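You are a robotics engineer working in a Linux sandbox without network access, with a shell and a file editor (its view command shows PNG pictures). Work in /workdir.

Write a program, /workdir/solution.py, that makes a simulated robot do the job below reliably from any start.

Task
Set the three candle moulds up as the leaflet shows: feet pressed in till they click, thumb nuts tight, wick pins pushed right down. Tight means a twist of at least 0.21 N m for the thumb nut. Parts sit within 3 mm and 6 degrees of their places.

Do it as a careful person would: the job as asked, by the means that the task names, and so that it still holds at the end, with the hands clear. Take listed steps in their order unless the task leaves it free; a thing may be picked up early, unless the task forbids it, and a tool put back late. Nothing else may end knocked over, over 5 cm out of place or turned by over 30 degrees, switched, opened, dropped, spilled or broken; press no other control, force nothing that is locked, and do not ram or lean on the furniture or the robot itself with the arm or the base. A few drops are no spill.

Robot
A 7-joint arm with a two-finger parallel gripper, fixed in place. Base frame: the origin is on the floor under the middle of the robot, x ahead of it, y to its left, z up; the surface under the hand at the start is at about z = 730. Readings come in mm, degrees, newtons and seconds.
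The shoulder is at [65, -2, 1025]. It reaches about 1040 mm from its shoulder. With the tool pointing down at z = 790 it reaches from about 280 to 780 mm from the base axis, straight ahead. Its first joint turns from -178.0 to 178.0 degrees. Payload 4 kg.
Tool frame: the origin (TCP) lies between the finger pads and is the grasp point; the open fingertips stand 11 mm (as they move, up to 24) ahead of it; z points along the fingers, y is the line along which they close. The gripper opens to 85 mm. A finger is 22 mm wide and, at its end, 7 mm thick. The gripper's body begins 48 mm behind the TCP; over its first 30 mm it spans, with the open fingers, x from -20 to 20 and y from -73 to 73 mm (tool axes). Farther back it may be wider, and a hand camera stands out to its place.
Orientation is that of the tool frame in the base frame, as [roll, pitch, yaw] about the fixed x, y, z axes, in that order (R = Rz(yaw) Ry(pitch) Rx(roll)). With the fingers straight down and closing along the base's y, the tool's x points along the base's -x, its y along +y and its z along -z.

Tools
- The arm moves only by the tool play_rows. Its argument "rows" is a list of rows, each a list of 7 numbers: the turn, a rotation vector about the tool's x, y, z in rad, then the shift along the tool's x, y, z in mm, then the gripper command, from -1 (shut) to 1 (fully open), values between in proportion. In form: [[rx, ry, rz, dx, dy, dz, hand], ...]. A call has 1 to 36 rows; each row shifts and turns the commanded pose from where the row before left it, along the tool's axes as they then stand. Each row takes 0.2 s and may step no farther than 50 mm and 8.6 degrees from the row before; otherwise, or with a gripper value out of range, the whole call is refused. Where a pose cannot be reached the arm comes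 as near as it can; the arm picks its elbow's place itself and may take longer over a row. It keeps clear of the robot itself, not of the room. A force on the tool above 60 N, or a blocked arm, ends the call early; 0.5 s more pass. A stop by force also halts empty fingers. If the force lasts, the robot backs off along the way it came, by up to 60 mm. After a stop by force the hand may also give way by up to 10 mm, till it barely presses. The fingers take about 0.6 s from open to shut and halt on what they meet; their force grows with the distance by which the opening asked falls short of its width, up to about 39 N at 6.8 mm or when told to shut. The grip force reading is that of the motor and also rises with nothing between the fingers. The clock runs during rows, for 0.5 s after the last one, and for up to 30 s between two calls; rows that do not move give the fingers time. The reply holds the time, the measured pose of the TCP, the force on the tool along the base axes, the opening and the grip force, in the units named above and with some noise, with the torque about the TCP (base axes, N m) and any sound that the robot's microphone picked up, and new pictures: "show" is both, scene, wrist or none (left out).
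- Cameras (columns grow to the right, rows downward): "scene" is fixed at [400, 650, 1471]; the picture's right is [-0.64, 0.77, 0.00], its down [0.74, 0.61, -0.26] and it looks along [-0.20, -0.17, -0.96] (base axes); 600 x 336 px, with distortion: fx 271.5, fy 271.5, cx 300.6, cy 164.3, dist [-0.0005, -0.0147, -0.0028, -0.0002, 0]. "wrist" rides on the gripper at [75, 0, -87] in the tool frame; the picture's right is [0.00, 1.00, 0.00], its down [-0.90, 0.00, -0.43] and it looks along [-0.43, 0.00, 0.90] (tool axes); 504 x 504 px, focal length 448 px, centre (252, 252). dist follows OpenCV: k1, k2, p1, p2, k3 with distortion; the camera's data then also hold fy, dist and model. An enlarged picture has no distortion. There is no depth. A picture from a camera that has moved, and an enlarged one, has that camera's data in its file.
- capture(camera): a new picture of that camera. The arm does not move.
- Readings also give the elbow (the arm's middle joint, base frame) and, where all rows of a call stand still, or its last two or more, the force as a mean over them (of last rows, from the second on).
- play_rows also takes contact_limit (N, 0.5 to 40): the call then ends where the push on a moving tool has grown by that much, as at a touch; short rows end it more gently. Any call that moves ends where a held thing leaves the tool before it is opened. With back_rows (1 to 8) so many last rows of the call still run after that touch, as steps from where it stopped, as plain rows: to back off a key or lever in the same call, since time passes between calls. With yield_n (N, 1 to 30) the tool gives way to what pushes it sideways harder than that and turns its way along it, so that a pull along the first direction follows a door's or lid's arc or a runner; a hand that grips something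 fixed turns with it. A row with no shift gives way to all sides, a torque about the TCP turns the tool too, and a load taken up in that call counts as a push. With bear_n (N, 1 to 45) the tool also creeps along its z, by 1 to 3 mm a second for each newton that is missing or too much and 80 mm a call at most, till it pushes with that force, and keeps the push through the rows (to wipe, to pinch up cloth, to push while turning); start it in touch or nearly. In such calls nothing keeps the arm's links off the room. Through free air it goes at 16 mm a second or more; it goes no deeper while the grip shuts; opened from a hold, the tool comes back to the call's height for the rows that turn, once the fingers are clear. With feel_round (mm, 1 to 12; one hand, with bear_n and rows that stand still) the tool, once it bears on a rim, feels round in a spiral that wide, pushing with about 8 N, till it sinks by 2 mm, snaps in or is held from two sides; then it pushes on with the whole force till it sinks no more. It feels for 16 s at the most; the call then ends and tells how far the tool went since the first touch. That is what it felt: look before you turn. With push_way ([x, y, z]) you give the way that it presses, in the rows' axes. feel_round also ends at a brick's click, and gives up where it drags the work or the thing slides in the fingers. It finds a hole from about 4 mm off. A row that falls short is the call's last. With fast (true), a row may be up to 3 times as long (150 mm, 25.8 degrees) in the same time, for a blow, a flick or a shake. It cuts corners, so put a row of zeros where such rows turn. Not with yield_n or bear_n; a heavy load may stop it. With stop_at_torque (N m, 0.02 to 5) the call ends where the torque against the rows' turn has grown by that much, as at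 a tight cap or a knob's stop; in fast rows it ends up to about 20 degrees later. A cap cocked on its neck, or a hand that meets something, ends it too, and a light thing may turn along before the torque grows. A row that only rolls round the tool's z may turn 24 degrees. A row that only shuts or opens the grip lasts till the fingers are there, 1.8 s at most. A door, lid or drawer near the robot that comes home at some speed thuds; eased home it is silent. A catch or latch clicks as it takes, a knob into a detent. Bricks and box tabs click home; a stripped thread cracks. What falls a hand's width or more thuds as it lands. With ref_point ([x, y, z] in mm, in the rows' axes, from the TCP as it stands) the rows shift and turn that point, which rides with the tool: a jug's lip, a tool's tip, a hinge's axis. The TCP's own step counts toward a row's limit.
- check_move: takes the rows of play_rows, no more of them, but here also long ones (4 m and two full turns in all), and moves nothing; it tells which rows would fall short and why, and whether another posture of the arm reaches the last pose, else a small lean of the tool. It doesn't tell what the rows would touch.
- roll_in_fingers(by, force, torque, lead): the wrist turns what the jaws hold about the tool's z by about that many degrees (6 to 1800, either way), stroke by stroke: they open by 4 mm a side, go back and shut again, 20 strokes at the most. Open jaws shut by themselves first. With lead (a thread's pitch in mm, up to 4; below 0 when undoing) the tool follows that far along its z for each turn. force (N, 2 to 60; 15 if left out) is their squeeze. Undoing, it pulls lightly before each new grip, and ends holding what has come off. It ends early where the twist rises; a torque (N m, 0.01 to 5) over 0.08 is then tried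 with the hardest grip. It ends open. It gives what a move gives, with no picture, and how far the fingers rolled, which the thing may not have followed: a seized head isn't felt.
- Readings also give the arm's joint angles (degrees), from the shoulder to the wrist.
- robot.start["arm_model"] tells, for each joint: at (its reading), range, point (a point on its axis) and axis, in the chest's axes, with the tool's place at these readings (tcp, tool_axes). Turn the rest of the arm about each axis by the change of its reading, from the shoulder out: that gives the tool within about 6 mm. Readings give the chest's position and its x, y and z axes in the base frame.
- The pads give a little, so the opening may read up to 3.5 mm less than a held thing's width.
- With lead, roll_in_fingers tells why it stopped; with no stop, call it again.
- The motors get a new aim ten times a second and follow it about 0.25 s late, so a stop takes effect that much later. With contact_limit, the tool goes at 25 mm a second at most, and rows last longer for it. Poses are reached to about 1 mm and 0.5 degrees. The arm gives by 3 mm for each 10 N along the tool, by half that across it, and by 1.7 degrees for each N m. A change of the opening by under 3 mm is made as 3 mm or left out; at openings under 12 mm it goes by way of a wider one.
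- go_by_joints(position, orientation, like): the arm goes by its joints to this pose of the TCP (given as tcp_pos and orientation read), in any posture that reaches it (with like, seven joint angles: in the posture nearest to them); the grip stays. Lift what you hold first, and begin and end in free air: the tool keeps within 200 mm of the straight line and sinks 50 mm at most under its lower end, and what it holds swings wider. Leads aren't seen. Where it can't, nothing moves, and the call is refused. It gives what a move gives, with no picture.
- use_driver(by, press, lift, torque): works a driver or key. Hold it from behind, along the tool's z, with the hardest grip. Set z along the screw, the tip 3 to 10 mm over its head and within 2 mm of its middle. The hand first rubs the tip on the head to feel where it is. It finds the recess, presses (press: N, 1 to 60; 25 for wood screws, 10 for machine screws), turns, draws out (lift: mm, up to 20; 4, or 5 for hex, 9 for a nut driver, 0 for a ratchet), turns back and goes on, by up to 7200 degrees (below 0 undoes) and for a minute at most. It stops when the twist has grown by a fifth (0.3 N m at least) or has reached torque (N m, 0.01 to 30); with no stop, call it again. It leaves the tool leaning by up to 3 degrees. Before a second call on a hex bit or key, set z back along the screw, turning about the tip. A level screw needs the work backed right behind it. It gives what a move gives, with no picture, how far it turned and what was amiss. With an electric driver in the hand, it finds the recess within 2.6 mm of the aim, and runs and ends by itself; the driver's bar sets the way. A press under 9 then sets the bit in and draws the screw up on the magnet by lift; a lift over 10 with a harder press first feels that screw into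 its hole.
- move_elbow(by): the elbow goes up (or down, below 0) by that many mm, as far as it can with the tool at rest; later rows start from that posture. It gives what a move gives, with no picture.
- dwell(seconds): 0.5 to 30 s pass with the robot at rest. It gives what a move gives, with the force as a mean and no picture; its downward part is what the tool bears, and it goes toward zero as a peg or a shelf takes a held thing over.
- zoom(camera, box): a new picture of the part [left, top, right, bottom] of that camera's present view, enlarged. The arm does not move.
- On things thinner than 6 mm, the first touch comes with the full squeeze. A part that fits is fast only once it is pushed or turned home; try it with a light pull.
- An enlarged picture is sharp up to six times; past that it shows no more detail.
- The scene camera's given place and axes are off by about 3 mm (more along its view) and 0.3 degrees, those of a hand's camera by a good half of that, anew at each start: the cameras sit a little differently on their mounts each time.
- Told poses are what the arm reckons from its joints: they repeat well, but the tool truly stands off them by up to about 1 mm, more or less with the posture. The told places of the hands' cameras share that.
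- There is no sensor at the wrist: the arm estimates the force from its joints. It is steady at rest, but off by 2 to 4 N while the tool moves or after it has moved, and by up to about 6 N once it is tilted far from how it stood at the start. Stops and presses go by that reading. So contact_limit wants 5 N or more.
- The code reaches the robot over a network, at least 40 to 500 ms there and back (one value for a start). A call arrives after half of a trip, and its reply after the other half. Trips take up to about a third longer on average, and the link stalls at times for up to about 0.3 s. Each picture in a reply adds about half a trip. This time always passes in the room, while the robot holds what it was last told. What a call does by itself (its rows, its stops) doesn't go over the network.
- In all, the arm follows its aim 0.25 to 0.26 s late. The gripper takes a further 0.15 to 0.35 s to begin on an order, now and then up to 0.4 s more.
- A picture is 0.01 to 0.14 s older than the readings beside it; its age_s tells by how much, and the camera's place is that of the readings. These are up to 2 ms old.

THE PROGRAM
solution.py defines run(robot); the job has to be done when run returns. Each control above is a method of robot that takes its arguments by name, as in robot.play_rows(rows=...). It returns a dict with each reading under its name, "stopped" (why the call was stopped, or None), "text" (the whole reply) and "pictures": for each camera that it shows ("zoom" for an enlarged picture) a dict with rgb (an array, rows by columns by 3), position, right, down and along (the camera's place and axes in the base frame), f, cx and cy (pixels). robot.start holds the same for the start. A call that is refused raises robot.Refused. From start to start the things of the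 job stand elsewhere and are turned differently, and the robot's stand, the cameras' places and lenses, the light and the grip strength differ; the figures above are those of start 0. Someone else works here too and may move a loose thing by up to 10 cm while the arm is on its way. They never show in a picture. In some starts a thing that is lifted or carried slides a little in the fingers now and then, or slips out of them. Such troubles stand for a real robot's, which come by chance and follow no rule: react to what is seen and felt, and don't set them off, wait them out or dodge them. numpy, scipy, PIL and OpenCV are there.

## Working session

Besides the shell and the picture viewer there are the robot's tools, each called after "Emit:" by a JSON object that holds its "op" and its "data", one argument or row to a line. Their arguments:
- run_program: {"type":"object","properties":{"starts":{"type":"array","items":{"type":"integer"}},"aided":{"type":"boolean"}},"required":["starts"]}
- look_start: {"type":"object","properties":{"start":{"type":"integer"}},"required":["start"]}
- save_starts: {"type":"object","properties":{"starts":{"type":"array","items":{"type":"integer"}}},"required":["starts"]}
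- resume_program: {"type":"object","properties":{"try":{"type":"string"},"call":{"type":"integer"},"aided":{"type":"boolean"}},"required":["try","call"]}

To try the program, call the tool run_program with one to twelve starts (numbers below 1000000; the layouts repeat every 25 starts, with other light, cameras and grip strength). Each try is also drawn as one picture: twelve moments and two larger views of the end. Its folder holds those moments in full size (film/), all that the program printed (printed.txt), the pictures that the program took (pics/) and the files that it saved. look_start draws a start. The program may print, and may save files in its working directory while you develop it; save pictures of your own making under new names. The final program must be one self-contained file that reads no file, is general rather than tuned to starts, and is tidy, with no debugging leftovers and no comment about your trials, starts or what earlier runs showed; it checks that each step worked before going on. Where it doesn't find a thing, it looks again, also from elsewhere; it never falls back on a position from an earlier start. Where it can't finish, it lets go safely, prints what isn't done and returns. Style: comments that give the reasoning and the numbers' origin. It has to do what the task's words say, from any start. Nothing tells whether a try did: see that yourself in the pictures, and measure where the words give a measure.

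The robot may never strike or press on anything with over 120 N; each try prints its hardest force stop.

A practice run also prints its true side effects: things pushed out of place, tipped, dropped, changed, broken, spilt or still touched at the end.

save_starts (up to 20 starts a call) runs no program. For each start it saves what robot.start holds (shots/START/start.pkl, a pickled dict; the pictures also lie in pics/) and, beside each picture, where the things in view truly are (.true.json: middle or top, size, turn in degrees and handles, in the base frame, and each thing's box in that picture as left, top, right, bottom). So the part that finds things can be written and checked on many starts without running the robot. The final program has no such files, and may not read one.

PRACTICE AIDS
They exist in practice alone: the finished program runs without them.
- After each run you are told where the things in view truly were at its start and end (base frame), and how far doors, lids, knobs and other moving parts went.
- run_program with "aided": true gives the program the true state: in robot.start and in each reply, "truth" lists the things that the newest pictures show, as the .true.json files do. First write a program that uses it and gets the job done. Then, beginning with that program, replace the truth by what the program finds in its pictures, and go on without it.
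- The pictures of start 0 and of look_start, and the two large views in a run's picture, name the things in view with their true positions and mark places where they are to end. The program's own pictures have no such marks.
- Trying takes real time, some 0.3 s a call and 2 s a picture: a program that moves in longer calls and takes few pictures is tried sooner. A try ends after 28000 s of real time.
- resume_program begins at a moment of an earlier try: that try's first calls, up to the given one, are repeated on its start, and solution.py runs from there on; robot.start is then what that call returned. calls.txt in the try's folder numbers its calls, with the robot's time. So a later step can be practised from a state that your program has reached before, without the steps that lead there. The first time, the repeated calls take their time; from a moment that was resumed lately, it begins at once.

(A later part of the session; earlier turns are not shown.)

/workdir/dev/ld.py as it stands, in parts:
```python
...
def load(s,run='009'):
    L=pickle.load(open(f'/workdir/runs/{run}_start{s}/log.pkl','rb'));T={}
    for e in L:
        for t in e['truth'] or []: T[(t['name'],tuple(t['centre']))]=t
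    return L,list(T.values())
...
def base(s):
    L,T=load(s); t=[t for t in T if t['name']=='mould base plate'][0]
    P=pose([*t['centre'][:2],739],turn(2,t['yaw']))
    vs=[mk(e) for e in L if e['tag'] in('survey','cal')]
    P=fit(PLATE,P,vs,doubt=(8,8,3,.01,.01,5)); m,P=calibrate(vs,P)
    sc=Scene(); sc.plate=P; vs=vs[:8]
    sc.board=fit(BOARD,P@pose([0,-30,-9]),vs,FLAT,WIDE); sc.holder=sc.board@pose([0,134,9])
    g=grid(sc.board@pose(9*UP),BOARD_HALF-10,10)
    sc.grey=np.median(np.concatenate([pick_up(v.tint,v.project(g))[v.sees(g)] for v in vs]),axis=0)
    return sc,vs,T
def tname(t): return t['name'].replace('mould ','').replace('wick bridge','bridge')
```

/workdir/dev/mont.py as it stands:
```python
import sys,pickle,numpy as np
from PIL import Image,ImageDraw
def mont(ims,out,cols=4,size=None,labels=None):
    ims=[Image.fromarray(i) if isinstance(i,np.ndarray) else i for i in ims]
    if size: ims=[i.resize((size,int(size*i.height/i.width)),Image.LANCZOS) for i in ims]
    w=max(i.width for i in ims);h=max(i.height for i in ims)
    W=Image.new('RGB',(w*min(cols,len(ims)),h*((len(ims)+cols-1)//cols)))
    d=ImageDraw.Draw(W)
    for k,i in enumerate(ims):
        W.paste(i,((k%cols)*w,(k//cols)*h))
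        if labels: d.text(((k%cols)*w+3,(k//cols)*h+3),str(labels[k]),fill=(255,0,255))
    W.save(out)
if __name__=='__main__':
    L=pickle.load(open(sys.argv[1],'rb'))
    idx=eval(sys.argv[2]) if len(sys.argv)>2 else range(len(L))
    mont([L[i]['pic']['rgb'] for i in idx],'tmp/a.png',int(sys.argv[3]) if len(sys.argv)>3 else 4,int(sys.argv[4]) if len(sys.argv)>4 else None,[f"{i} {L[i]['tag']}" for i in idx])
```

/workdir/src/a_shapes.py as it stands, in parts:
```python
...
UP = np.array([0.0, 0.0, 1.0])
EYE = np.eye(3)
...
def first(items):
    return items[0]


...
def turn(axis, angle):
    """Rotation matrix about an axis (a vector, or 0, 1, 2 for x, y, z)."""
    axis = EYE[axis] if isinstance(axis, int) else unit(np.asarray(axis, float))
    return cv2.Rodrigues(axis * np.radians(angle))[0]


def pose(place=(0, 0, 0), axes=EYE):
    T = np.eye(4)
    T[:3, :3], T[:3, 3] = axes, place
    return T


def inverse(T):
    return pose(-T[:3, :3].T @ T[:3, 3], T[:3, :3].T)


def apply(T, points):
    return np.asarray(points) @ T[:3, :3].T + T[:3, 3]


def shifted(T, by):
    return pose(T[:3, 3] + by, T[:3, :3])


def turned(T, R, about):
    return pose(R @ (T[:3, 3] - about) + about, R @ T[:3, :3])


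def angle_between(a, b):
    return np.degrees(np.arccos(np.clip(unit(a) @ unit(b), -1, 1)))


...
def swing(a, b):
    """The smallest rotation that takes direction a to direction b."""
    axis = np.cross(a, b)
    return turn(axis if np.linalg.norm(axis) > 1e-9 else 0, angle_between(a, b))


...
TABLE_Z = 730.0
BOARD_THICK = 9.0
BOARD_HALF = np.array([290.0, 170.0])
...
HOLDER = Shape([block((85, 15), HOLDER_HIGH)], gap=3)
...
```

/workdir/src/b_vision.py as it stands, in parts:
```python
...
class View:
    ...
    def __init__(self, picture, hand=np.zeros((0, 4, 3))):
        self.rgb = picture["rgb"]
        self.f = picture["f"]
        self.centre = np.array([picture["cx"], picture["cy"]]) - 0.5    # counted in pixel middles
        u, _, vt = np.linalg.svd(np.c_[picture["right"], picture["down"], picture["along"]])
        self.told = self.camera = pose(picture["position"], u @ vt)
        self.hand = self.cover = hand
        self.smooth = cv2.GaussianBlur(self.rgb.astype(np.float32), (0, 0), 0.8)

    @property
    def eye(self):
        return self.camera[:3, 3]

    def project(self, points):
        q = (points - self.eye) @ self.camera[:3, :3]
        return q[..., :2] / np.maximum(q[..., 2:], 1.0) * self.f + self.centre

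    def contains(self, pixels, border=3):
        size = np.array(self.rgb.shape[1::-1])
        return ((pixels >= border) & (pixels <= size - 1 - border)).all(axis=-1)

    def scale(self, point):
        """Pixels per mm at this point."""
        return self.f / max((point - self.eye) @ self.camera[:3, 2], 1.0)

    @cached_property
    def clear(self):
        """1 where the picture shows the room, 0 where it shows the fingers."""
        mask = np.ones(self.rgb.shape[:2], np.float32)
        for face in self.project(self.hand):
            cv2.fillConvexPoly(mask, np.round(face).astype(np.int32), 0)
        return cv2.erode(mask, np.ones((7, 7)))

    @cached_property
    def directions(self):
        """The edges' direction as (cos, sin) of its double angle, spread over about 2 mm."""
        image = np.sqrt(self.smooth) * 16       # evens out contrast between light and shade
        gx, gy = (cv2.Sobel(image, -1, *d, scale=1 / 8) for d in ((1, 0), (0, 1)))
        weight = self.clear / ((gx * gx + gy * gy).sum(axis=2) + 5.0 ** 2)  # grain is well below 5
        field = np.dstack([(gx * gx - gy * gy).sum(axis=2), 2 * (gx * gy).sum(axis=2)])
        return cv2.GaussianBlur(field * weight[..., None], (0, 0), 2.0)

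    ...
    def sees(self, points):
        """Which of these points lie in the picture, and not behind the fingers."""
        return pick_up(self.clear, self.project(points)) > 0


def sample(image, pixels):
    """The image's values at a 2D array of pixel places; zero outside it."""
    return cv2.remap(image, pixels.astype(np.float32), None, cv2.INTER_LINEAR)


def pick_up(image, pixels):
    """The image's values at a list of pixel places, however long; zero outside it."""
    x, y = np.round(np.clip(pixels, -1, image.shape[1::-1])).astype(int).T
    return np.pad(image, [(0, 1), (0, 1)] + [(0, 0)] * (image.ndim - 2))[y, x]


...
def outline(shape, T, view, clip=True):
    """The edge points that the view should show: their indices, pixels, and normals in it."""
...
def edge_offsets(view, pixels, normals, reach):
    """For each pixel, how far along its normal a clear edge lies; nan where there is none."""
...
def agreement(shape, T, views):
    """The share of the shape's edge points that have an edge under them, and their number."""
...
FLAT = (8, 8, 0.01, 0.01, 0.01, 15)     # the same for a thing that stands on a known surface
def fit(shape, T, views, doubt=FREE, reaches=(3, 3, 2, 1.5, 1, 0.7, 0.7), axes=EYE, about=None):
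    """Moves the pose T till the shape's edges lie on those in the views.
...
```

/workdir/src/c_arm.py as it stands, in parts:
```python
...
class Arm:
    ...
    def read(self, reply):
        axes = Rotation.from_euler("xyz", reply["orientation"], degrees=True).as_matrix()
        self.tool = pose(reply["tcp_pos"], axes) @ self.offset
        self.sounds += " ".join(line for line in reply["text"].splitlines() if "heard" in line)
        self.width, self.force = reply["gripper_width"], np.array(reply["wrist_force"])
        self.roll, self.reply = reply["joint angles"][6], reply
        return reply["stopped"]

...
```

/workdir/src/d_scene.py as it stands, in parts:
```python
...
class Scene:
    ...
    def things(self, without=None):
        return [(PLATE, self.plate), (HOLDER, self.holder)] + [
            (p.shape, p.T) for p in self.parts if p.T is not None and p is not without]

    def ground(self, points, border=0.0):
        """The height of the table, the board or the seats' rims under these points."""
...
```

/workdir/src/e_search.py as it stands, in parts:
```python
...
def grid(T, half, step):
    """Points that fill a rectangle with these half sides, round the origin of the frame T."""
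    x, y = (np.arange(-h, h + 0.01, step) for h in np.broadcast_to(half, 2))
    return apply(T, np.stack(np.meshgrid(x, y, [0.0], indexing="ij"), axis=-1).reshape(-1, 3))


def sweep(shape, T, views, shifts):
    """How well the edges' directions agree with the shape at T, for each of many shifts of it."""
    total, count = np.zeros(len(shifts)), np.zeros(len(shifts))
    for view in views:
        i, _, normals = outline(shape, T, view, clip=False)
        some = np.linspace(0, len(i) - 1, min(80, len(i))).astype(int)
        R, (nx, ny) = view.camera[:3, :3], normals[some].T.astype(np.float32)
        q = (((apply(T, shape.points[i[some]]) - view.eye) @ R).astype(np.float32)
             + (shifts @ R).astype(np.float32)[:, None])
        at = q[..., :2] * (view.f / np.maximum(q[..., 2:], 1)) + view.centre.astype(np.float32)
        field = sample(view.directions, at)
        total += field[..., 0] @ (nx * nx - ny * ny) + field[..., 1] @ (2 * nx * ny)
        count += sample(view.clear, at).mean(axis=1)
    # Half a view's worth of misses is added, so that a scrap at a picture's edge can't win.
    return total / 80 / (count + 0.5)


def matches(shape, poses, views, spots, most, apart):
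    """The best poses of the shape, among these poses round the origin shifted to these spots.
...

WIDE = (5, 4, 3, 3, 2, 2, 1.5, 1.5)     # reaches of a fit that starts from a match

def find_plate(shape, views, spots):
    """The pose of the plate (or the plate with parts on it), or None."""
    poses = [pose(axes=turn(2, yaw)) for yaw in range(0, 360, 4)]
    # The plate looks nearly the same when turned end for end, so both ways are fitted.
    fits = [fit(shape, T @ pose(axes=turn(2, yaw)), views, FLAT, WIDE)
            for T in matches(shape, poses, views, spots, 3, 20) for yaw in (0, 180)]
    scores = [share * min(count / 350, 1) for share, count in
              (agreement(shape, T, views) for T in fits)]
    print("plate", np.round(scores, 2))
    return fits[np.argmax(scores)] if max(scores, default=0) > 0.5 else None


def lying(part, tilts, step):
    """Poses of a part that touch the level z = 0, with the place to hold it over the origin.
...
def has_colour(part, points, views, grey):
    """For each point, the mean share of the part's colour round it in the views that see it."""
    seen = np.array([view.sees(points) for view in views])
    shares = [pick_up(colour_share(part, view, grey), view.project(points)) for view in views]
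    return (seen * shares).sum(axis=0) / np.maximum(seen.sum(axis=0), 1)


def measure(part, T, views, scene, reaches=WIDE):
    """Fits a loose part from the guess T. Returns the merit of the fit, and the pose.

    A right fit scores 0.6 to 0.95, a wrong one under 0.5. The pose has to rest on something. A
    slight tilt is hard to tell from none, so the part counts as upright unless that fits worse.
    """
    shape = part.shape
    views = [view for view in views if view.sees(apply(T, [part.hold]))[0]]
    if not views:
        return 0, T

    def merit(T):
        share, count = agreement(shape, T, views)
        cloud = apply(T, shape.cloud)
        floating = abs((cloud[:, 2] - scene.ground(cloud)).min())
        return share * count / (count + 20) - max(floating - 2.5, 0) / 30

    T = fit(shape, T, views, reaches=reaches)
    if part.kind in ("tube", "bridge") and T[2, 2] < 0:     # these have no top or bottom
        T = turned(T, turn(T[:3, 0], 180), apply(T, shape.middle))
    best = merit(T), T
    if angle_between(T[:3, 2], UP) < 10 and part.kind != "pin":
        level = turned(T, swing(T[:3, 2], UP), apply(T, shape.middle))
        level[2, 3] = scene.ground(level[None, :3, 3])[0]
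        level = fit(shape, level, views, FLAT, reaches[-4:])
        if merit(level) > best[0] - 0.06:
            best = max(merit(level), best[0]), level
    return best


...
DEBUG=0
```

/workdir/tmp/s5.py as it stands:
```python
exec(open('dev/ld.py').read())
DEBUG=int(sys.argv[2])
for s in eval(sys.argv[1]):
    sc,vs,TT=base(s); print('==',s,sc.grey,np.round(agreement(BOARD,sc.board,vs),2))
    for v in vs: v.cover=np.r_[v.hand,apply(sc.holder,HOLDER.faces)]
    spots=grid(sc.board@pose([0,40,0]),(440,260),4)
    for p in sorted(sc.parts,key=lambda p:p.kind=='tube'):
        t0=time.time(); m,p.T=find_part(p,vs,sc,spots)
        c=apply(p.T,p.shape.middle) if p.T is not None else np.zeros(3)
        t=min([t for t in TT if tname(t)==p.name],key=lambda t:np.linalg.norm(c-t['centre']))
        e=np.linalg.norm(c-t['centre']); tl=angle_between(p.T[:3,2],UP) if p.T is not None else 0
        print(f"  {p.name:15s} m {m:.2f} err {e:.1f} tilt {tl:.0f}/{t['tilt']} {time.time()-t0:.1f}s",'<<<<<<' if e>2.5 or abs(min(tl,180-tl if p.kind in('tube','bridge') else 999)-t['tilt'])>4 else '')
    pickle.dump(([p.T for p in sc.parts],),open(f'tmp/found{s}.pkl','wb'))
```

```bash
cd /workdir && python - <<'E'
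s=open('src/e_search.py').read()
s=s.replace('''WIDE = (5, 4''','''NUDGES = np.array(list(itertools.product(np.arange(-3, 3.1, 1.5), repeat=3)))


def climb(part, T, views):
    """Turns and shifts a rough pose for as long as the edges' directions agree better.

    A fit alone may take the inner edge of a thin rim for the outer one; this is too coarse for that.
    """
    best = 0
    for step in (7, 3.5):
        angle = np.degrees(step / part.shape.radius)
        spins = [EYE] + [turn(axis, way * angle) for axis in T[:3, :3].T for way in (-1, 1)]
        for _ in range(6):
            poses = [turned(T, R, apply(T, part.hold)) for R in spins]
            table = np.array([sweep(part.shape, A, views, NUDGES) for A in poses])
            if table.max() < best + 0.005:
                break
            spin, nudge = np.unravel_index(table.argmax(), table.shape)
            best, T = table.max(), shifted(poses[spin], NUDGES[nudge])
    return T


WIDE = (5, 4''')
a=s.index('def measure(')
s=s[:a]+'''def measure(part, T, views, scene):
    """Fits a loose part from the guess T. Returns the merit of the fit, and the pose.

    A right fit scores 0.6 to 0.95, a wrong one under 0.5. The pose has to rest on something. A
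    slight tilt is hard to tell from none, so the part counts as upright unless that fits worse.
    """
    shape = part.shape
    views = [view for view in views if view.sees(apply(T, [part.hold]))[0]]
    if not views:
        return 0, T

    def merit(T):
        share, count = agreement(shape, T, views)
        cloud = apply(T, shape.cloud)
        floating = abs((cloud[:, 2] - scene.ground(cloud)).min())
        return share * count / (count + 20) - max(floating - 2.5, 0) / 30

    T = fit(shape, climb(part, T, views), views, reaches=(3, 2, 2, 1.5, 1, 1))
    if part.kind in ("tube", "bridge") and T[2, 2] < 0:     # these have no top or bottom
        T = turned(T, turn(T[:3, 0], 180), apply(T, shape.middle))
    best = merit(T), T
    if angle_between(T[:3, 2], UP) < 10 and part.kind != "pin":
        level = turned(T, swing(T[:3, 2], UP), apply(T, shape.middle))
        level[2, 3] = scene.ground(level[None, :3, 3])[0]
        level = fit(shape, level, views, FLAT, (2, 1.5, 1, 1))
        if merit(level) > best[0] - 0.06:
            best = max(merit(level), best[0]), level
    return best


SURE, LIKELY = 0.68, 0.55    # merits of a fit


def find_part(part, views, scene, spots):
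    """Looks for a part on these spots of the table or the board. Returns fits, the best first."""
    spots = np.c_[spots[:, :2], scene.ground(spots)]
    taken = [apply(T, shape.cloud) for shape, T in scene.things(part) if shape is not HOLDER]
    spots = spots[cKDTree(np.concatenate(taken)[:, :2]).query(spots[:, :2])[0] > part.width / 3]
    fits = []

    def try_out(tilts, spots, most):
        poses = list(lying(part, tilts, 8))
        spots = spots[has_colour(part, spots + apply(poses[0], part.hold), views, scene.grey) > 0.3]
        for T in matches(part.shape, poses, views, spots, most, part.width * 0.8):
            if not fits or fits[0][0] < SURE:
                fits.append(measure(part, T, views, scene))
                fits.sort(key=first, reverse=True)
        return fits and fits[0][0] >= SURE

    # Most parts stand upright or nearly so. Other ways to lie are tried only if none fits well.
    if try_out([0], spots, 5) or part.kind in ("tube", "pin") and try_out([90], spots, 5):
        return fits
    for _, T in fits[:3]:
        near = spots[np.linalg.norm((spots - apply(T, part.hold))[:, :2], axis=1) < 25]
        if any(try_out(tilts, near, 1) for tilts in ([20], [45], [90], [180])):
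            break
    return fits
'''
s=s.replace('    print("plate", np.round(scores, 2))\n','')
open('src/e_search.py','w').write(s)
s=open('tmp/s5.py').read()
s=s.replace("m,p.T=find_part(p,vs,sc,spots)","F=find_part(p,vs,sc,spots); m,p.T=F[0] if F else (0,None)\n        if DEBUG or m<SURE: print('      <<<', [(round(float(m), 2), apply(T, p.shape.middle).round().astype(int).tolist(), round(angle_between(T[:3, 2], UP))) for m, T in F[:5]])").replace("e>2.5","e>3.2")
open('tmp/s5.py','w').write(s)
E
cat > tmp/all5.sh <<'E'
(python tmp/s5.py "[0,1,2,4,5,9]" 0 > tmp/o1.txt &  python tmp/s5.py "[14,16,17,18,20,22]" 0 > tmp/o2.txt; wait); cat tmp/o1.txt tmp/o2.txt | awk '/==|<<</ {print; next} {printf "%s/%s ", $(NF-5),  $NF} /six-sided tube/ {print ""}'
E
export OMP_NUM_THREADS=1; bash tmp/all5.sh
```

```text
== 0 [-0.05  0.03] [  0.82 605.  ]
0.82/0.3s 0.87/0.2s 0.82/0.1s 0.98/5.8s 0.76/0.2s   thumb nut       m 0.79 err 1.9 tilt 7/0 0.2s <<<<<<
0.80/0.3s 0.73/0.3s       <<< [(0.58, [553, 259, 794], 1), (0.44, [554, 275, 792], 19), (0.42, [633, -131, 787], 4), (0.41, [632, -133, 785], 169), (0.37, [568, 265, 797], 175)]
  wick pin        m 0.58 err 5.4 tilt 1/1 7.1s <<<<<<
0.84/15.3s 0.90/11.0s 0.86/1.5s 
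== 1 [-0.05  0.02] [  0.82 605.  ]
0.84/0.4s 0.90/0.1s 0.85/0.2s 0.97/5.4s 0.80/0.2s 0.84/0.2s 0.77/0.3s 0.77/0.4s       <<< [(0.56, [604, 310, 793], 1), (0.43, [777, 488, 784], 2), (0.38, [766, 487, 791], 179), (0.38, [757, 239, 770], 46), (0.38, [743, 176, 791], 11)]
  wick pin        m 0.56 err 6.1 tilt 1/1 6.8s <<<<<<
0.74/2.3s 0.81/0.7s 0.74/10.9s 
== 2 [-0.07  0.05] [  0.71 611.  ]
0.88/0.4s 0.86/0.2s 0.89/0.2s 0.98/5.3s 0.75/0.2s 0.74/0.2s 0.81/0.3s       <<< [(0.61, [553, 304, 801], 4), (0.51, [230, 325, 785], 23), (0.45, [643, -125, 734], 90), (0.45, [632, -81, 790], 5), (0.44, [242, 289, 794], 9)]
  wick pin        m 0.61 err 4.9 tilt 4/1 6.8s <<<<<<
0.72/0.4s 0.82/12.6s 0.81/0.6s 0.82/1.7s 
== 4 [-0.03 -0.01] [  0.78 616.  ]
0.89/0.3s 0.87/0.2s 0.84/0.3s 0.97/5.5s 0.79/0.2s   thumb nut       m 0.77 err 2.7 tilt 7/0 0.2s <<<<<<
0.77/0.3s 0.75/0.4s       <<< [(0.67, [552, 355, 799], 3), (0.43, [568, 364, 801], 173), (0.41, [568, 364, 801], 173), (0.35, [214, 798, 756], 106), (0.35, [214, 798, 756], 106)]
  wick pin        m 0.67 err 4.4 tilt 3/1 8.0s <<<<<<
0.92/2.4s 0.76/0.6s 0.90/1.6s 
== 5 [-0.07  0.06] [  0.82 597.  ]
0.81/0.3s 0.90/0.2s 0.86/0.2s 0.97/5.6s 0.84/0.2s 0.81/0.2s 0.76/0.2s       <<< [(0.63, [554, 258, 795], 1), (0.46, [553, 266, 792], 8), (0.43, [631, -134, 785], 169), (0.39, [216, 682, 756], 107), (0.33, [633, -130, 796], 6)]
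  wick pin        m 0.63 err 3.7 tilt 1/1 7.6s <<<<<<
0.72/0.3s 0.73/11.8s 0.80/0.5s 0.83/1.6s 
== 9 [-0.03  0.02] [  0.76 600.  ]
0.83/0.3s 0.84/0.2s 0.88/0.2s 0.97/5.6s 0.69/0.2s   thumb nut       m 0.75 err 3.1 tilt 7/0 0.2s <<<<<<
0.74/0.3s 0.70/0.4s       <<< [(0.62, [552, 305, 800], 3), (0.45, [631, -79, 792], 4), (0.44, [568, 318, 802], 174), (0.41, [207, 124, 792], 7), (0.39, [631, -84, 783], 169)]
  wick pin        m 0.62 err 4.8 tilt 3/1 7.3s <<<<<<
0.81/2.3s       <<< [(0.48, [308, 36, 756], 89), (0.48, [433, 183, 780], 4), (0.46, [435, 181, 779], 0), (0.46, [435, 181, 779], 0), (0.45, [309, 36, 754], 88)]
  round tube      m 0.48 err 4.2 tilt 89/90 12.5s <<<<<<
0.80/1.6s 
== 14 [-0.06  0.05] [  0.81 620.  ]
0.81/0.4s 0.87/0.2s 0.83/0.3s 0.98/5.3s 0.83/0.2s 0.76/0.2s 0.82/0.3s       <<< [(0.59, [553, 304, 801], 4), (0.5, [569, 370, 802], 177), (0.45, [713, 292, 771], 44), (0.41, [568, 315, 802], 175), (0.32, [696, 232, 792], 7)]
  wick pin        m 0.59 err 5.1 tilt 4/1 7.3s <<<<<<
0.73/0.3s 0.86/2.2s 0.86/0.6s       <<< [(0.46, [493, 112, 779], 0), (0.45, [704, 400, 755], 90), (0.45, [704, 400, 755], 90), (0.43, [493, 112, 779], 0), (0.43, [493, 112, 779], 0)]
  six-sided tube  m 0.46 err 150.6 tilt 0/15 13.8s <<<<<<
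== 16 [-0.06  0.05] [  0.84 626.  ]
0.82/0.3s 0.87/0.2s 0.88/0.2s 0.97/5.0s 0.82/0.2s 0.76/0.2s 0.75/0.3s       <<< [(0.62, [655, 283, 801], 4), (0.6, [655, 161, 794], 2), (0.5, [654, 168, 792], 8), (0.43, [734, -233, 785], 169), (0.41, [736, -227, 791], 6)]
  wick pin        m 0.62 err 3.7 tilt 4/1 7.1s <<<<<<
      <<< [(0.6, [655, 161, 794], 2), (0.5, [654, 168, 792], 8), (0.43, [734, -233, 785], 169), (0.41, [736, -227, 791], 6), (0.37, [743, -273, 751], 103)]
  wick pin        m 0.60 err 5.6 tilt 2/1 6.3s <<<<<<
0.92/2.4s 0.86/0.5s 0.70/1.6s 
== 17 [-0.04  0.03] [  0.82 605.  ]
0.83/0.4s 0.89/0.1s 0.87/0.2s 0.97/5.1s 0.83/0.2s   thumb nut       m 0.80 err 2.4 tilt 5/0 0.2s <<<<<<
0.79/0.3s 0.81/0.3s       <<< [(0.65, [703, 11, 795], 1), (0.5, [690, 95, 746], 93), (0.5, [690, 95, 746], 93), (0.5, [719, 28, 799], 173), (0.49, [356, -76, 789], 9)]
  wick pin        m 0.65 err 4.5 tilt 1/1 7.7s <<<<<<
0.84/2.3s 0.87/0.6s 0.87/10.2s 
== 18 [-0.04  0.03] [  0.64 634.  ]
0.71/0.3s 0.86/0.2s 0.82/0.3s 0.96/5.7s 0.79/0.3s 0.77/0.2s 0.71/0.3s 0.69/0.3s       <<< [(0.59, [604, 355, 800], 2), (0.36, [621, 460, 793], 174), (0.3, [619, 365, 800], 176), (0.3, [593, 443, 745], 89), (0.3, [593, 443, 745], 89)]
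  wick pin        m 0.59 err 4.4 tilt 2/1 8.3s <<<<<<
0.72/2.4s 0.81/0.6s 0.80/11.6s 
== 20 [-0.03  0.03] [  0.74 611.  ]
0.83/0.3s 0.85/0.2s 0.87/0.2s 0.98/5.1s   thumb nut       m 0.82 err 0.6 tilt 6/0 0.2s <<<<<<
  thumb nut       m 0.79 err 1.9 tilt 7/0 0.2s <<<<<<
0.74/0.2s 0.80/0.3s       <<< [(0.64, [271, 604, 795], 1), (0.62, [289, 620, 799], 172), (0.46, [-29, 258, 793], 2), (0.34, [660, 261, 735], 83), (0.33, [639, 261, 734], 89)]
  wick pin        m 0.64 err 3.8 tilt 1/1 6.6s <<<<<<
0.86/2.4s       <<< [(0.66, [687, 341, 754], 89), (0.66, [687, 341, 754], 89), (0.43, [693, 278, 753], 89), (0.35, [652, 666, 749], 89), (0.3, [698, 343, 770], 10)]
0.66/12.0s 0.82/10.9s 
== 22 [-0.05  0.04] [  0.78 626.  ]
0.83/0.3s 0.85/0.3s 0.78/0.2s 0.98/5.1s 0.86/0.1s 0.78/0.2s 0.83/0.3s 0.80/0.3s       <<< [(0.63, [704, 10, 795], 2), (0.47, [720, 31, 802], 175), (0.41, [690, 94, 748], 95), (0.41, [690, 94, 748], 95), (0.38, [839, 82, 746], 96)]
  wick pin        m 0.63 err 4.4 tilt 2/1 7.5s <<<<<<
0.82/2.4s 0.81/0.6s       <<< [(0.54, [698, -319, 755], 84), (0.54, [698, -319, 755], 84), (0.54, [698, -319, 755], 84), (0.53, [391, -239, 779], 4), (0.5, [698, -318, 758], 84)]
  six-sided tube  m 0.54 err 317.0 tilt 84/14 12.5s <<<<<<
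```

```bash
cd /workdir && cat >> dev/ld.py <<'E'
def crops(shape,T,vs,half=60,k=3,about=None):
    out=[]
    for v in vs:
        c=apply(T,shape.middle if about is None else about)
        if not v.sees(c[None])[0]: continue
        im=cv2.resize(v.rgb,None,fx=k,fy=k,interpolation=cv2.INTER_CUBIC)
        _,px,n=outline(shape,T,v); off=edge_offsets(v,px,n,2) if len(px) else []
        for p,o in zip(px,off): cv2.circle(im,tuple(np.round(((p+.5)*k-.5)*16).astype(int)),14,(0,255,0) if abs(o)<1 else (255,0,0),-1,cv2.LINE_AA,4)
        out.append(cv2.getRectSubPix(im,(2*half*k,2*half*k),tuple(map(float,v.project(c)*k))))
    return out
E
cat > tmp/s6.py <<'E'
exec(open('dev/ld.py').read())
ims=[]
for s,i in ((9,4),(20,4),(0,11),(2,10),(20,7)):
    sc,vs,TT=base(s); T=pickle.load(open(f'tmp/found{s}.pkl','rb'))[0][i]
    for v in vs: v.cover=np.r_[v.hand,apply(sc.holder,HOLDER.faces)]
    ims+=crops(sc.parts[i].shape,T,vs,*((60,3) if i!=7 else (30,6)))[:3]
mont(ims,'tmp/a.png',4)
E
python tmp/s6.py
```

```text
(no output)
```

View /workdir/tmp/a.png

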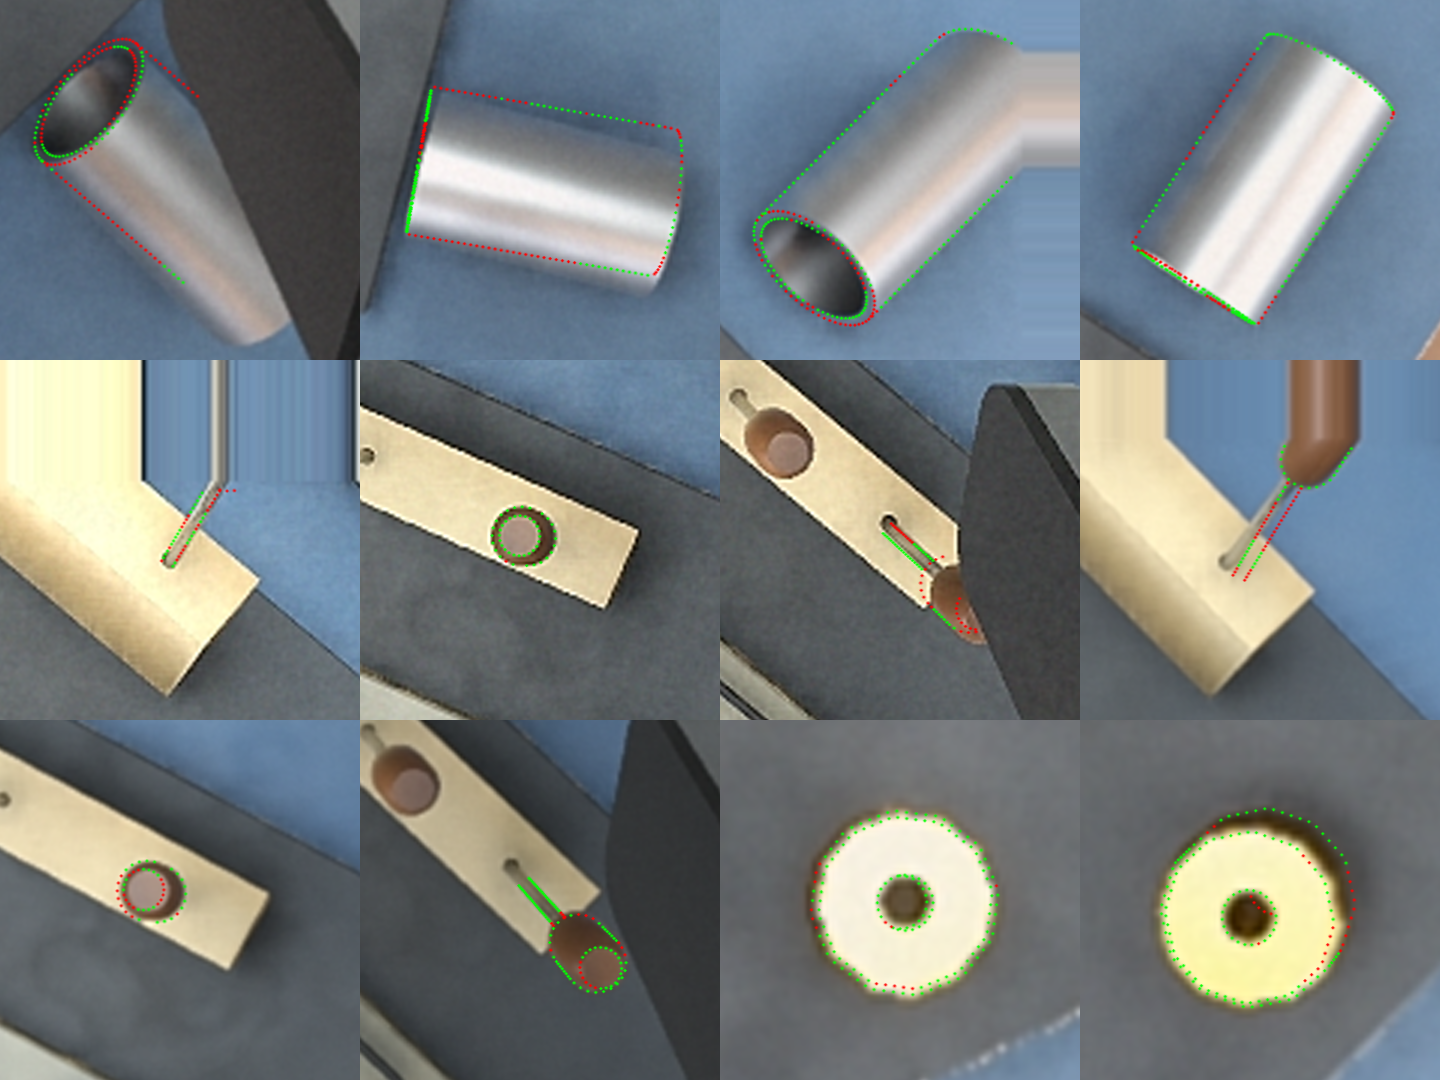

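```bash
cd /workdir && python - <<'E'
s=open('src/b_vision.py').read()
a=s.index('    @cached_property\n    def directions'); b=s.index('    @cached_property\n    def tint')
s=s[:a]+'''    def directions(self, point):
        """The edges' direction as (cos, sin) of its double angle, spread over 2 mm at this point."""
        blur = max(2, round(2 * min(self.scale(point), 4)))
        if blur not in self.fields:
            image = np.sqrt(self.smooth) * 16       # evens out contrast between light and shade
            gx, gy = (cv2.Sobel(image, -1, *d, scale=1 / 8) for d in ((1, 0), (0, 1)))
            weight = self.clear / ((gx * gx + gy * gy).sum(axis=2) + 5.0 ** 2)  # grain is below 5
            field = np.dstack([(gx * gx - gy * gy).sum(axis=2), 2 * (gx * gy).sum(axis=2)])
            self.fields[blur] = cv2.GaussianBlur(field * weight[..., None], (0, 0), blur) * blur / 2
        return self.fields[blur]

'''+s[b:]
s=s.replace("(0, 0), 0.8)\n","(0, 0), 0.8)\n        self.fields = {}\n",1)
open('src/b_vision.py','w').write(s)
s=open('src/e_search.py').read()
s=s.replace("sample(view.directions, at)","sample(view.directions(apply(T, shape.middle)), at)")
s=s.replace('''    T = fit(shape, climb(part, T, views), views, reaches=(3, 2, 2, 1.5, 1, 1))
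    if part.kind in ("tube", "bridge") and T[2, 2] < 0:     # these have no top or bottom
        T = turned(T, turn(T[:3, 0], 180), apply(T, shape.middle))
    best = merit(T), T
    if angle_between(T[:3, 2], UP) < 10 and part.kind != "pin":
        level = turned(T, swing(T[:3, 2], UP), apply(T, shape.middle))
        level[2, 3] = scene.ground(level[None, :3, 3])[0]
        level = fit(shape, level, views, FLAT, (2, 1.5, 1, 1))
        if merit(level) > best[0] - 0.06:
''','''    T = fit(shape, climb(part, T, views), views, reaches=NARROW)
    if part.kind in ("tube", "bridge") and T[2, 2] < 0:     # these have no top or bottom
        T = turned(T, turn(T[:3, 0], 180), apply(T, shape.middle))
    best = merit(T), T
    if angle_between(T[:3, 2], UP) < 10:
        level = turned(T, swing(T[:3, 2], UP), apply(T, part.hold))
        level[2, 3] = scene.ground(level[None, :3, 3])[0]
        doubt = (8, 8, 0.01, 0.7, 0.7, 0.01) if part.kind == "pin" else FLAT    # pins have play
        level = fit(shape, level, views, doubt, NARROW)
        if merit(level) > best[0] - 0.12:
''')
s=s.replace("WIDE = (5, 4, 3, 3, 2, 2, 1.5, 1.5)     # reaches of a fit that starts from a match","WIDE, NARROW = (5, 4, 3, 3, 2, 2, 1.5, 1.5), (3, 2, 2, 1.5, 1, 1)    # a fit's reaches")
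a=s.index('    fits = []\n')
s=s[:a]+'''    fits, leads = [], []

    def try_out(tilts, spots, most):
        poses = list(lying(part, tilts, 8))
        spots = spots[has_colour(part, spots + apply(poses[0], part.hold), views, scene.grey) > 0.3]
        for rank, T in enumerate(matches(part.shape, poses, views, spots, most, part.width * 0.8)):
            leads.append((rank, apply(T, part.hold)))
            fits.append(measure(part, T, views, scene))
            if fits[-1][0] >= SURE:
                return True

    # Most parts stand upright or nearly so. Other ways to lie are tried only if none fits well.
    if not (try_out([0], spots, 5) or part.kind in ("tube", "pin") and try_out([90], spots, 5)):
        for _, lead in sorted(leads, key=first)[:6]:
            near = spots[np.linalg.norm((spots - lead)[:, :2], axis=1) < 25]
            if any(try_out(tilts, near, 1) for tilts in ([17], [45], [90], [180])):
                break
    return sorted(fits, key=first, reverse=True)


def bare_ground(view, scene):
    """The pixels that show the empty board or table."""
    rows, columns = np.indices(view.rgb.shape[:2])
    rays = np.dstack([columns - view.centre[0], rows - view.centre[1], np.full(rows.shape, view.f)])
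    rays = rays @ view.camera[:3, :3].T
    hits = view.eye + rays * (TABLE_Z + BOARD_THICK - view.eye[2]) / rays[..., 2:]
    outside = (abs(apply(inverse(scene.board), hits)[..., :2]) - BOARD_HALF).max(axis=2)
    light, bare = view.smooth.sum(axis=2), np.zeros(rows.shape, bool)
    for area, tint in ((outside < 6, scene.grey), (outside > -6, scene.table_tint)):
        alike = area & (np.linalg.norm(view.tint - tint, axis=2) < 0.17)
        if alike.any():     # shade is ground too, but white paper or cloth is not
            bare |= alike & (light < 1.35 * np.median(light[alike]))
    return cv2.morphologyEx(bare.astype(np.uint8), cv2.MORPH_OPEN, np.ones((5, 5)))


def find_clutter(views, scene):
    """Points round the space that other things may fill: all that no view has seen through.

    Views from above can't bound the height of wide things, so that is taken from what they are:
    cloths and tins stay under 65 mm, and the leaflet leans back from 15 mm behind the board.
    """
    u, v, h = np.meshgrid(*(np.arange(*span, 6.0) for span in ((-520, 560), (-170, 400), (6, 275))),
                          indexing="ij")
    filled = h < np.maximum(1.45 * (v - BOARD_HALF[1] - 15), 65)
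    points = apply(scene.board, np.stack([u, v, h], axis=-1)[filled])
    empty = points[:, 2] < scene.ground(points, 4) + 4
    for view in views:
        # How far each pixel sees: to the ground, or to one of the known things.
        free = bare_ground(view, scene) * np.float32(9999)
        for shape, T in sorted(scene.things(), key=lambda thing: apply(thing[1], thing[0].middle)[2]):
            for face in apply(T, shape.faces):
                corners = np.round(view.project(face)).astype(np.int32)
                depth = float(np.linalg.norm(face - view.eye, axis=1).max())
                cv2.fillConvexPoly(free, corners, depth)
                cv2.polylines(free, [corners], True, depth, 5)
        free = cv2.dilate(free, np.ones((3, 3))) * view.clear
        empty |= np.linalg.norm(points - view.eye, axis=1) < pick_up(free, view.project(points))
    known = cKDTree(np.concatenate([apply(T, shape.cloud) for shape, T in scene.things()]))
    empty |= known.query(points, distance_upper_bound=12)[0] < 12
    filled[filled] = ~empty
    solid = ndimage.binary_opening(filled, np.ones((2, 2, 1)))
    shell = solid & ~ndimage.binary_erosion(solid, border_value=1)
    return apply(scene.board, np.stack([u, v, h], axis=-1)[shell])
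'''
open('src/e_search.py','w').write(s)
E
python - <<'E'
s=open('/workdir/dev/ld.py').read()
s=s.replace("    return sc,vs,T\n","""    g=grid(sc.board,BOARD_HALF+30,10); g=g[sc.ground(g,8)==730]
    sc.table_tint=np.median(np.concatenate([pick_up(v.tint,v.project(g))[v.sees(g)] for v in vs]),axis=0)
    return sc,vs,T
""")
open('/workdir/dev/ld.py','w').write(s)
E
export OMP_NUM_THREADS=1; bash tmp/all5.sh
```

```text
== 0 [-0.05  0.03] [  0.82 605.  ]
0.82/0.3s 0.86/0.2s 0.82/0.1s 0.98/5.8s 0.76/0.2s 0.79/0.2s 0.71/0.2s 0.78/0.2s 0.80/0.2s 0.84/14.3s 0.88/0.6s 0.86/1.6s 
== 1 [-0.05  0.02] [  0.82 605.  ]
0.84/0.4s 0.90/0.2s 0.85/0.2s 0.97/5.4s 0.80/0.2s 0.84/0.2s 0.77/0.3s 0.69/0.2s 0.77/0.3s 0.74/2.3s 0.81/0.7s 0.74/11.0s 
== 2 [-0.07  0.05] [  0.71 611.  ]
0.88/0.4s 0.86/0.2s 0.89/0.2s 0.98/5.4s 0.75/0.2s 0.74/0.2s 0.82/0.3s 0.80/0.3s 0.78/0.4s 0.82/12.5s 0.81/0.6s 0.82/1.6s 
== 4 [-0.03 -0.01] [  0.78 616.  ]
0.89/0.3s 0.87/0.2s 0.84/0.2s 0.97/5.2s 0.79/0.2s 0.77/0.2s 0.82/0.3s 0.77/0.3s 0.76/0.2s 0.92/2.3s 0.77/0.6s 0.90/1.6s 
== 5 [-0.07  0.06] [  0.82 597.  ]
0.81/0.3s 0.90/0.2s 0.86/0.2s 0.97/5.5s 0.84/0.2s 0.81/0.2s 0.78/0.2s 0.71/0.2s 0.79/0.3s 0.73/11.6s 0.80/0.6s 0.83/1.6s 
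== 9 [-0.03  0.02] [  0.76 600.  ]
0.83/0.3s 0.84/0.2s 0.88/0.2s 0.97/5.4s 0.69/0.2s   thumb nut       m 0.75 err 3.1 tilt 7/0 0.2s <<<<<<
0.76/0.3s 0.79/0.3s 0.74/0.3s 0.81/2.4s       <<< [(0.53, [309, 36, 754], 88), (0.52, [309, 36, 753], 87), (0.46, [435, 182, 779], 0), (0.46, [435, 181, 779], 0), (0.45, [309, 36, 754], 88)]
  round tube      m 0.53 err 4.2 tilt 88/90 14.0s <<<<<<
0.80/1.7s 
== 14 [-0.06  0.05] [  0.81 620.  ]
0.81/0.4s 0.87/0.2s 0.83/0.3s 0.98/5.4s 0.83/0.2s 0.76/0.2s 0.82/0.3s 0.80/0.3s 0.75/0.3s 0.86/2.3s 0.86/0.6s 0.84/13.1s 
== 16 [-0.06  0.05] [  0.84 626.  ]
0.82/0.4s 0.87/0.2s 0.88/0.2s 0.97/5.0s 0.82/0.2s 0.76/0.2s 0.83/0.3s 0.79/0.2s 0.71/0.2s 0.92/2.5s 0.86/0.6s 0.70/1.7s 
== 17 [-0.04  0.03] [  0.82 605.  ]
0.83/0.4s 0.89/0.1s 0.87/0.2s 0.97/5.0s 0.83/0.2s 0.80/0.2s 0.79/0.2s 0.81/0.3s 0.69/0.4s 0.84/2.3s 0.87/0.6s 0.87/10.2s 
== 18 [-0.04  0.03] [  0.64 634.  ]
0.71/0.3s 0.86/0.2s 0.82/0.3s 0.96/5.6s 0.80/0.2s 0.77/0.2s 0.79/0.3s 0.73/0.2s 0.72/0.2s 0.75/2.4s 0.81/0.6s 0.80/12.7s 
== 20 [-0.03  0.03] [  0.74 611.  ]
0.83/0.3s 0.85/0.2s 0.87/0.2s 0.98/5.0s 0.82/0.2s   thumb nut       m 0.79 err 1.9 tilt 7/0 0.2s <<<<<<
0.81/0.3s 0.69/0.2s 0.80/0.3s 0.86/2.3s       <<< [(0.66, [687, 341, 754], 89), (0.66, [687, 341, 754], 89), (0.43, [693, 278, 753], 89), (0.43, [693, 278, 753], 89), (0.35, [652, 666, 749], 89)]
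0.66/14.2s 0.82/10.7s 
== 22 [-0.05  0.04] [  0.78 626.  ]
0.83/0.3s 0.85/0.3s 0.78/0.2s 0.98/5.1s 0.86/0.1s 0.78/0.2s 0.83/0.3s 0.82/0.3s       <<< [(0.68, [704, 8, 800], 0), (0.54, [351, -216, 783], 18), (0.47, [720, 31, 802], 175), (0.44, [717, 18, 798], 17), (0.41, [690, 94, 748], 95)]
0.68/8.9s 0.82/2.3s 0.81/0.6s       <<< [(0.54, [698, -319, 755], 84), (0.54, [698, -319, 755], 84), (0.53, [391, -239, 779], 4), (0.5, [380, -237, 776], 12), (0.5, [698, -318, 758], 84)]
  six-sided tube  m 0.54 err 317.0 tilt 84/14 15.2s <<<<<<
```

```bash
cd /workdir && cat > tmp/s8.py <<'E'
exec(open('dev/ld.py').read())
ims=[]
for s in (5,17,20,4,18,0):
    sc,vs,TT=base(s)
    for p,T in zip(sc.parts,pickle.load(open(f'tmp/found{s}.pkl','rb'))[0]): p.T=T
    t0=time.time(); C=find_clutter(vs,sc); print(s,sc.table_tint,len(C),round(time.time()-t0,1))
    pickle.dump(C,open(f'tmp/clut{s}.pkl','wb'))
    im=np.zeros((330,560,3),np.uint8); q=apply(inverse(sc.board),C); q=q[np.argsort(q[:,2])]
    px=lambda q:(int((q[0]+520)/2),int((400-q[1])/2))
    for r in q:
        c=cv2.applyColorMap(np.uint8([[min(r[2]*2.2,255)]]),cv2.COLORMAP_JET)[0,0][::-1]; x,y=px(r); im[max(y-1,0):y+2,max(x-1,0):x+2]=c
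    for sh,T in sc.things():
        for r in apply(inverse(sc.board)@T,sh.cloud): x,y=px(r); im[np.clip(y,0,329),np.clip(x,0,559)]=255
    cv2.rectangle(im,px([-290,170]),px([290,-170]),(128,128,128)); ims.append(im)
mont(ims,'tmp/a.png',2,None,[5,17,20,4,18,0])
E
python tmp/s8.py
```

```text
5 [-0.24  0.21] 15786 0.7
17 [-0.22  0.19] 14863 0.7
20 [-0.2   0.17] 13518 0.7
4 [-0.2   0.14] 14704 0.7
18 [-0.2   0.18] 15035 0.7
0 [-0.23  0.18] 15072 0.7
```

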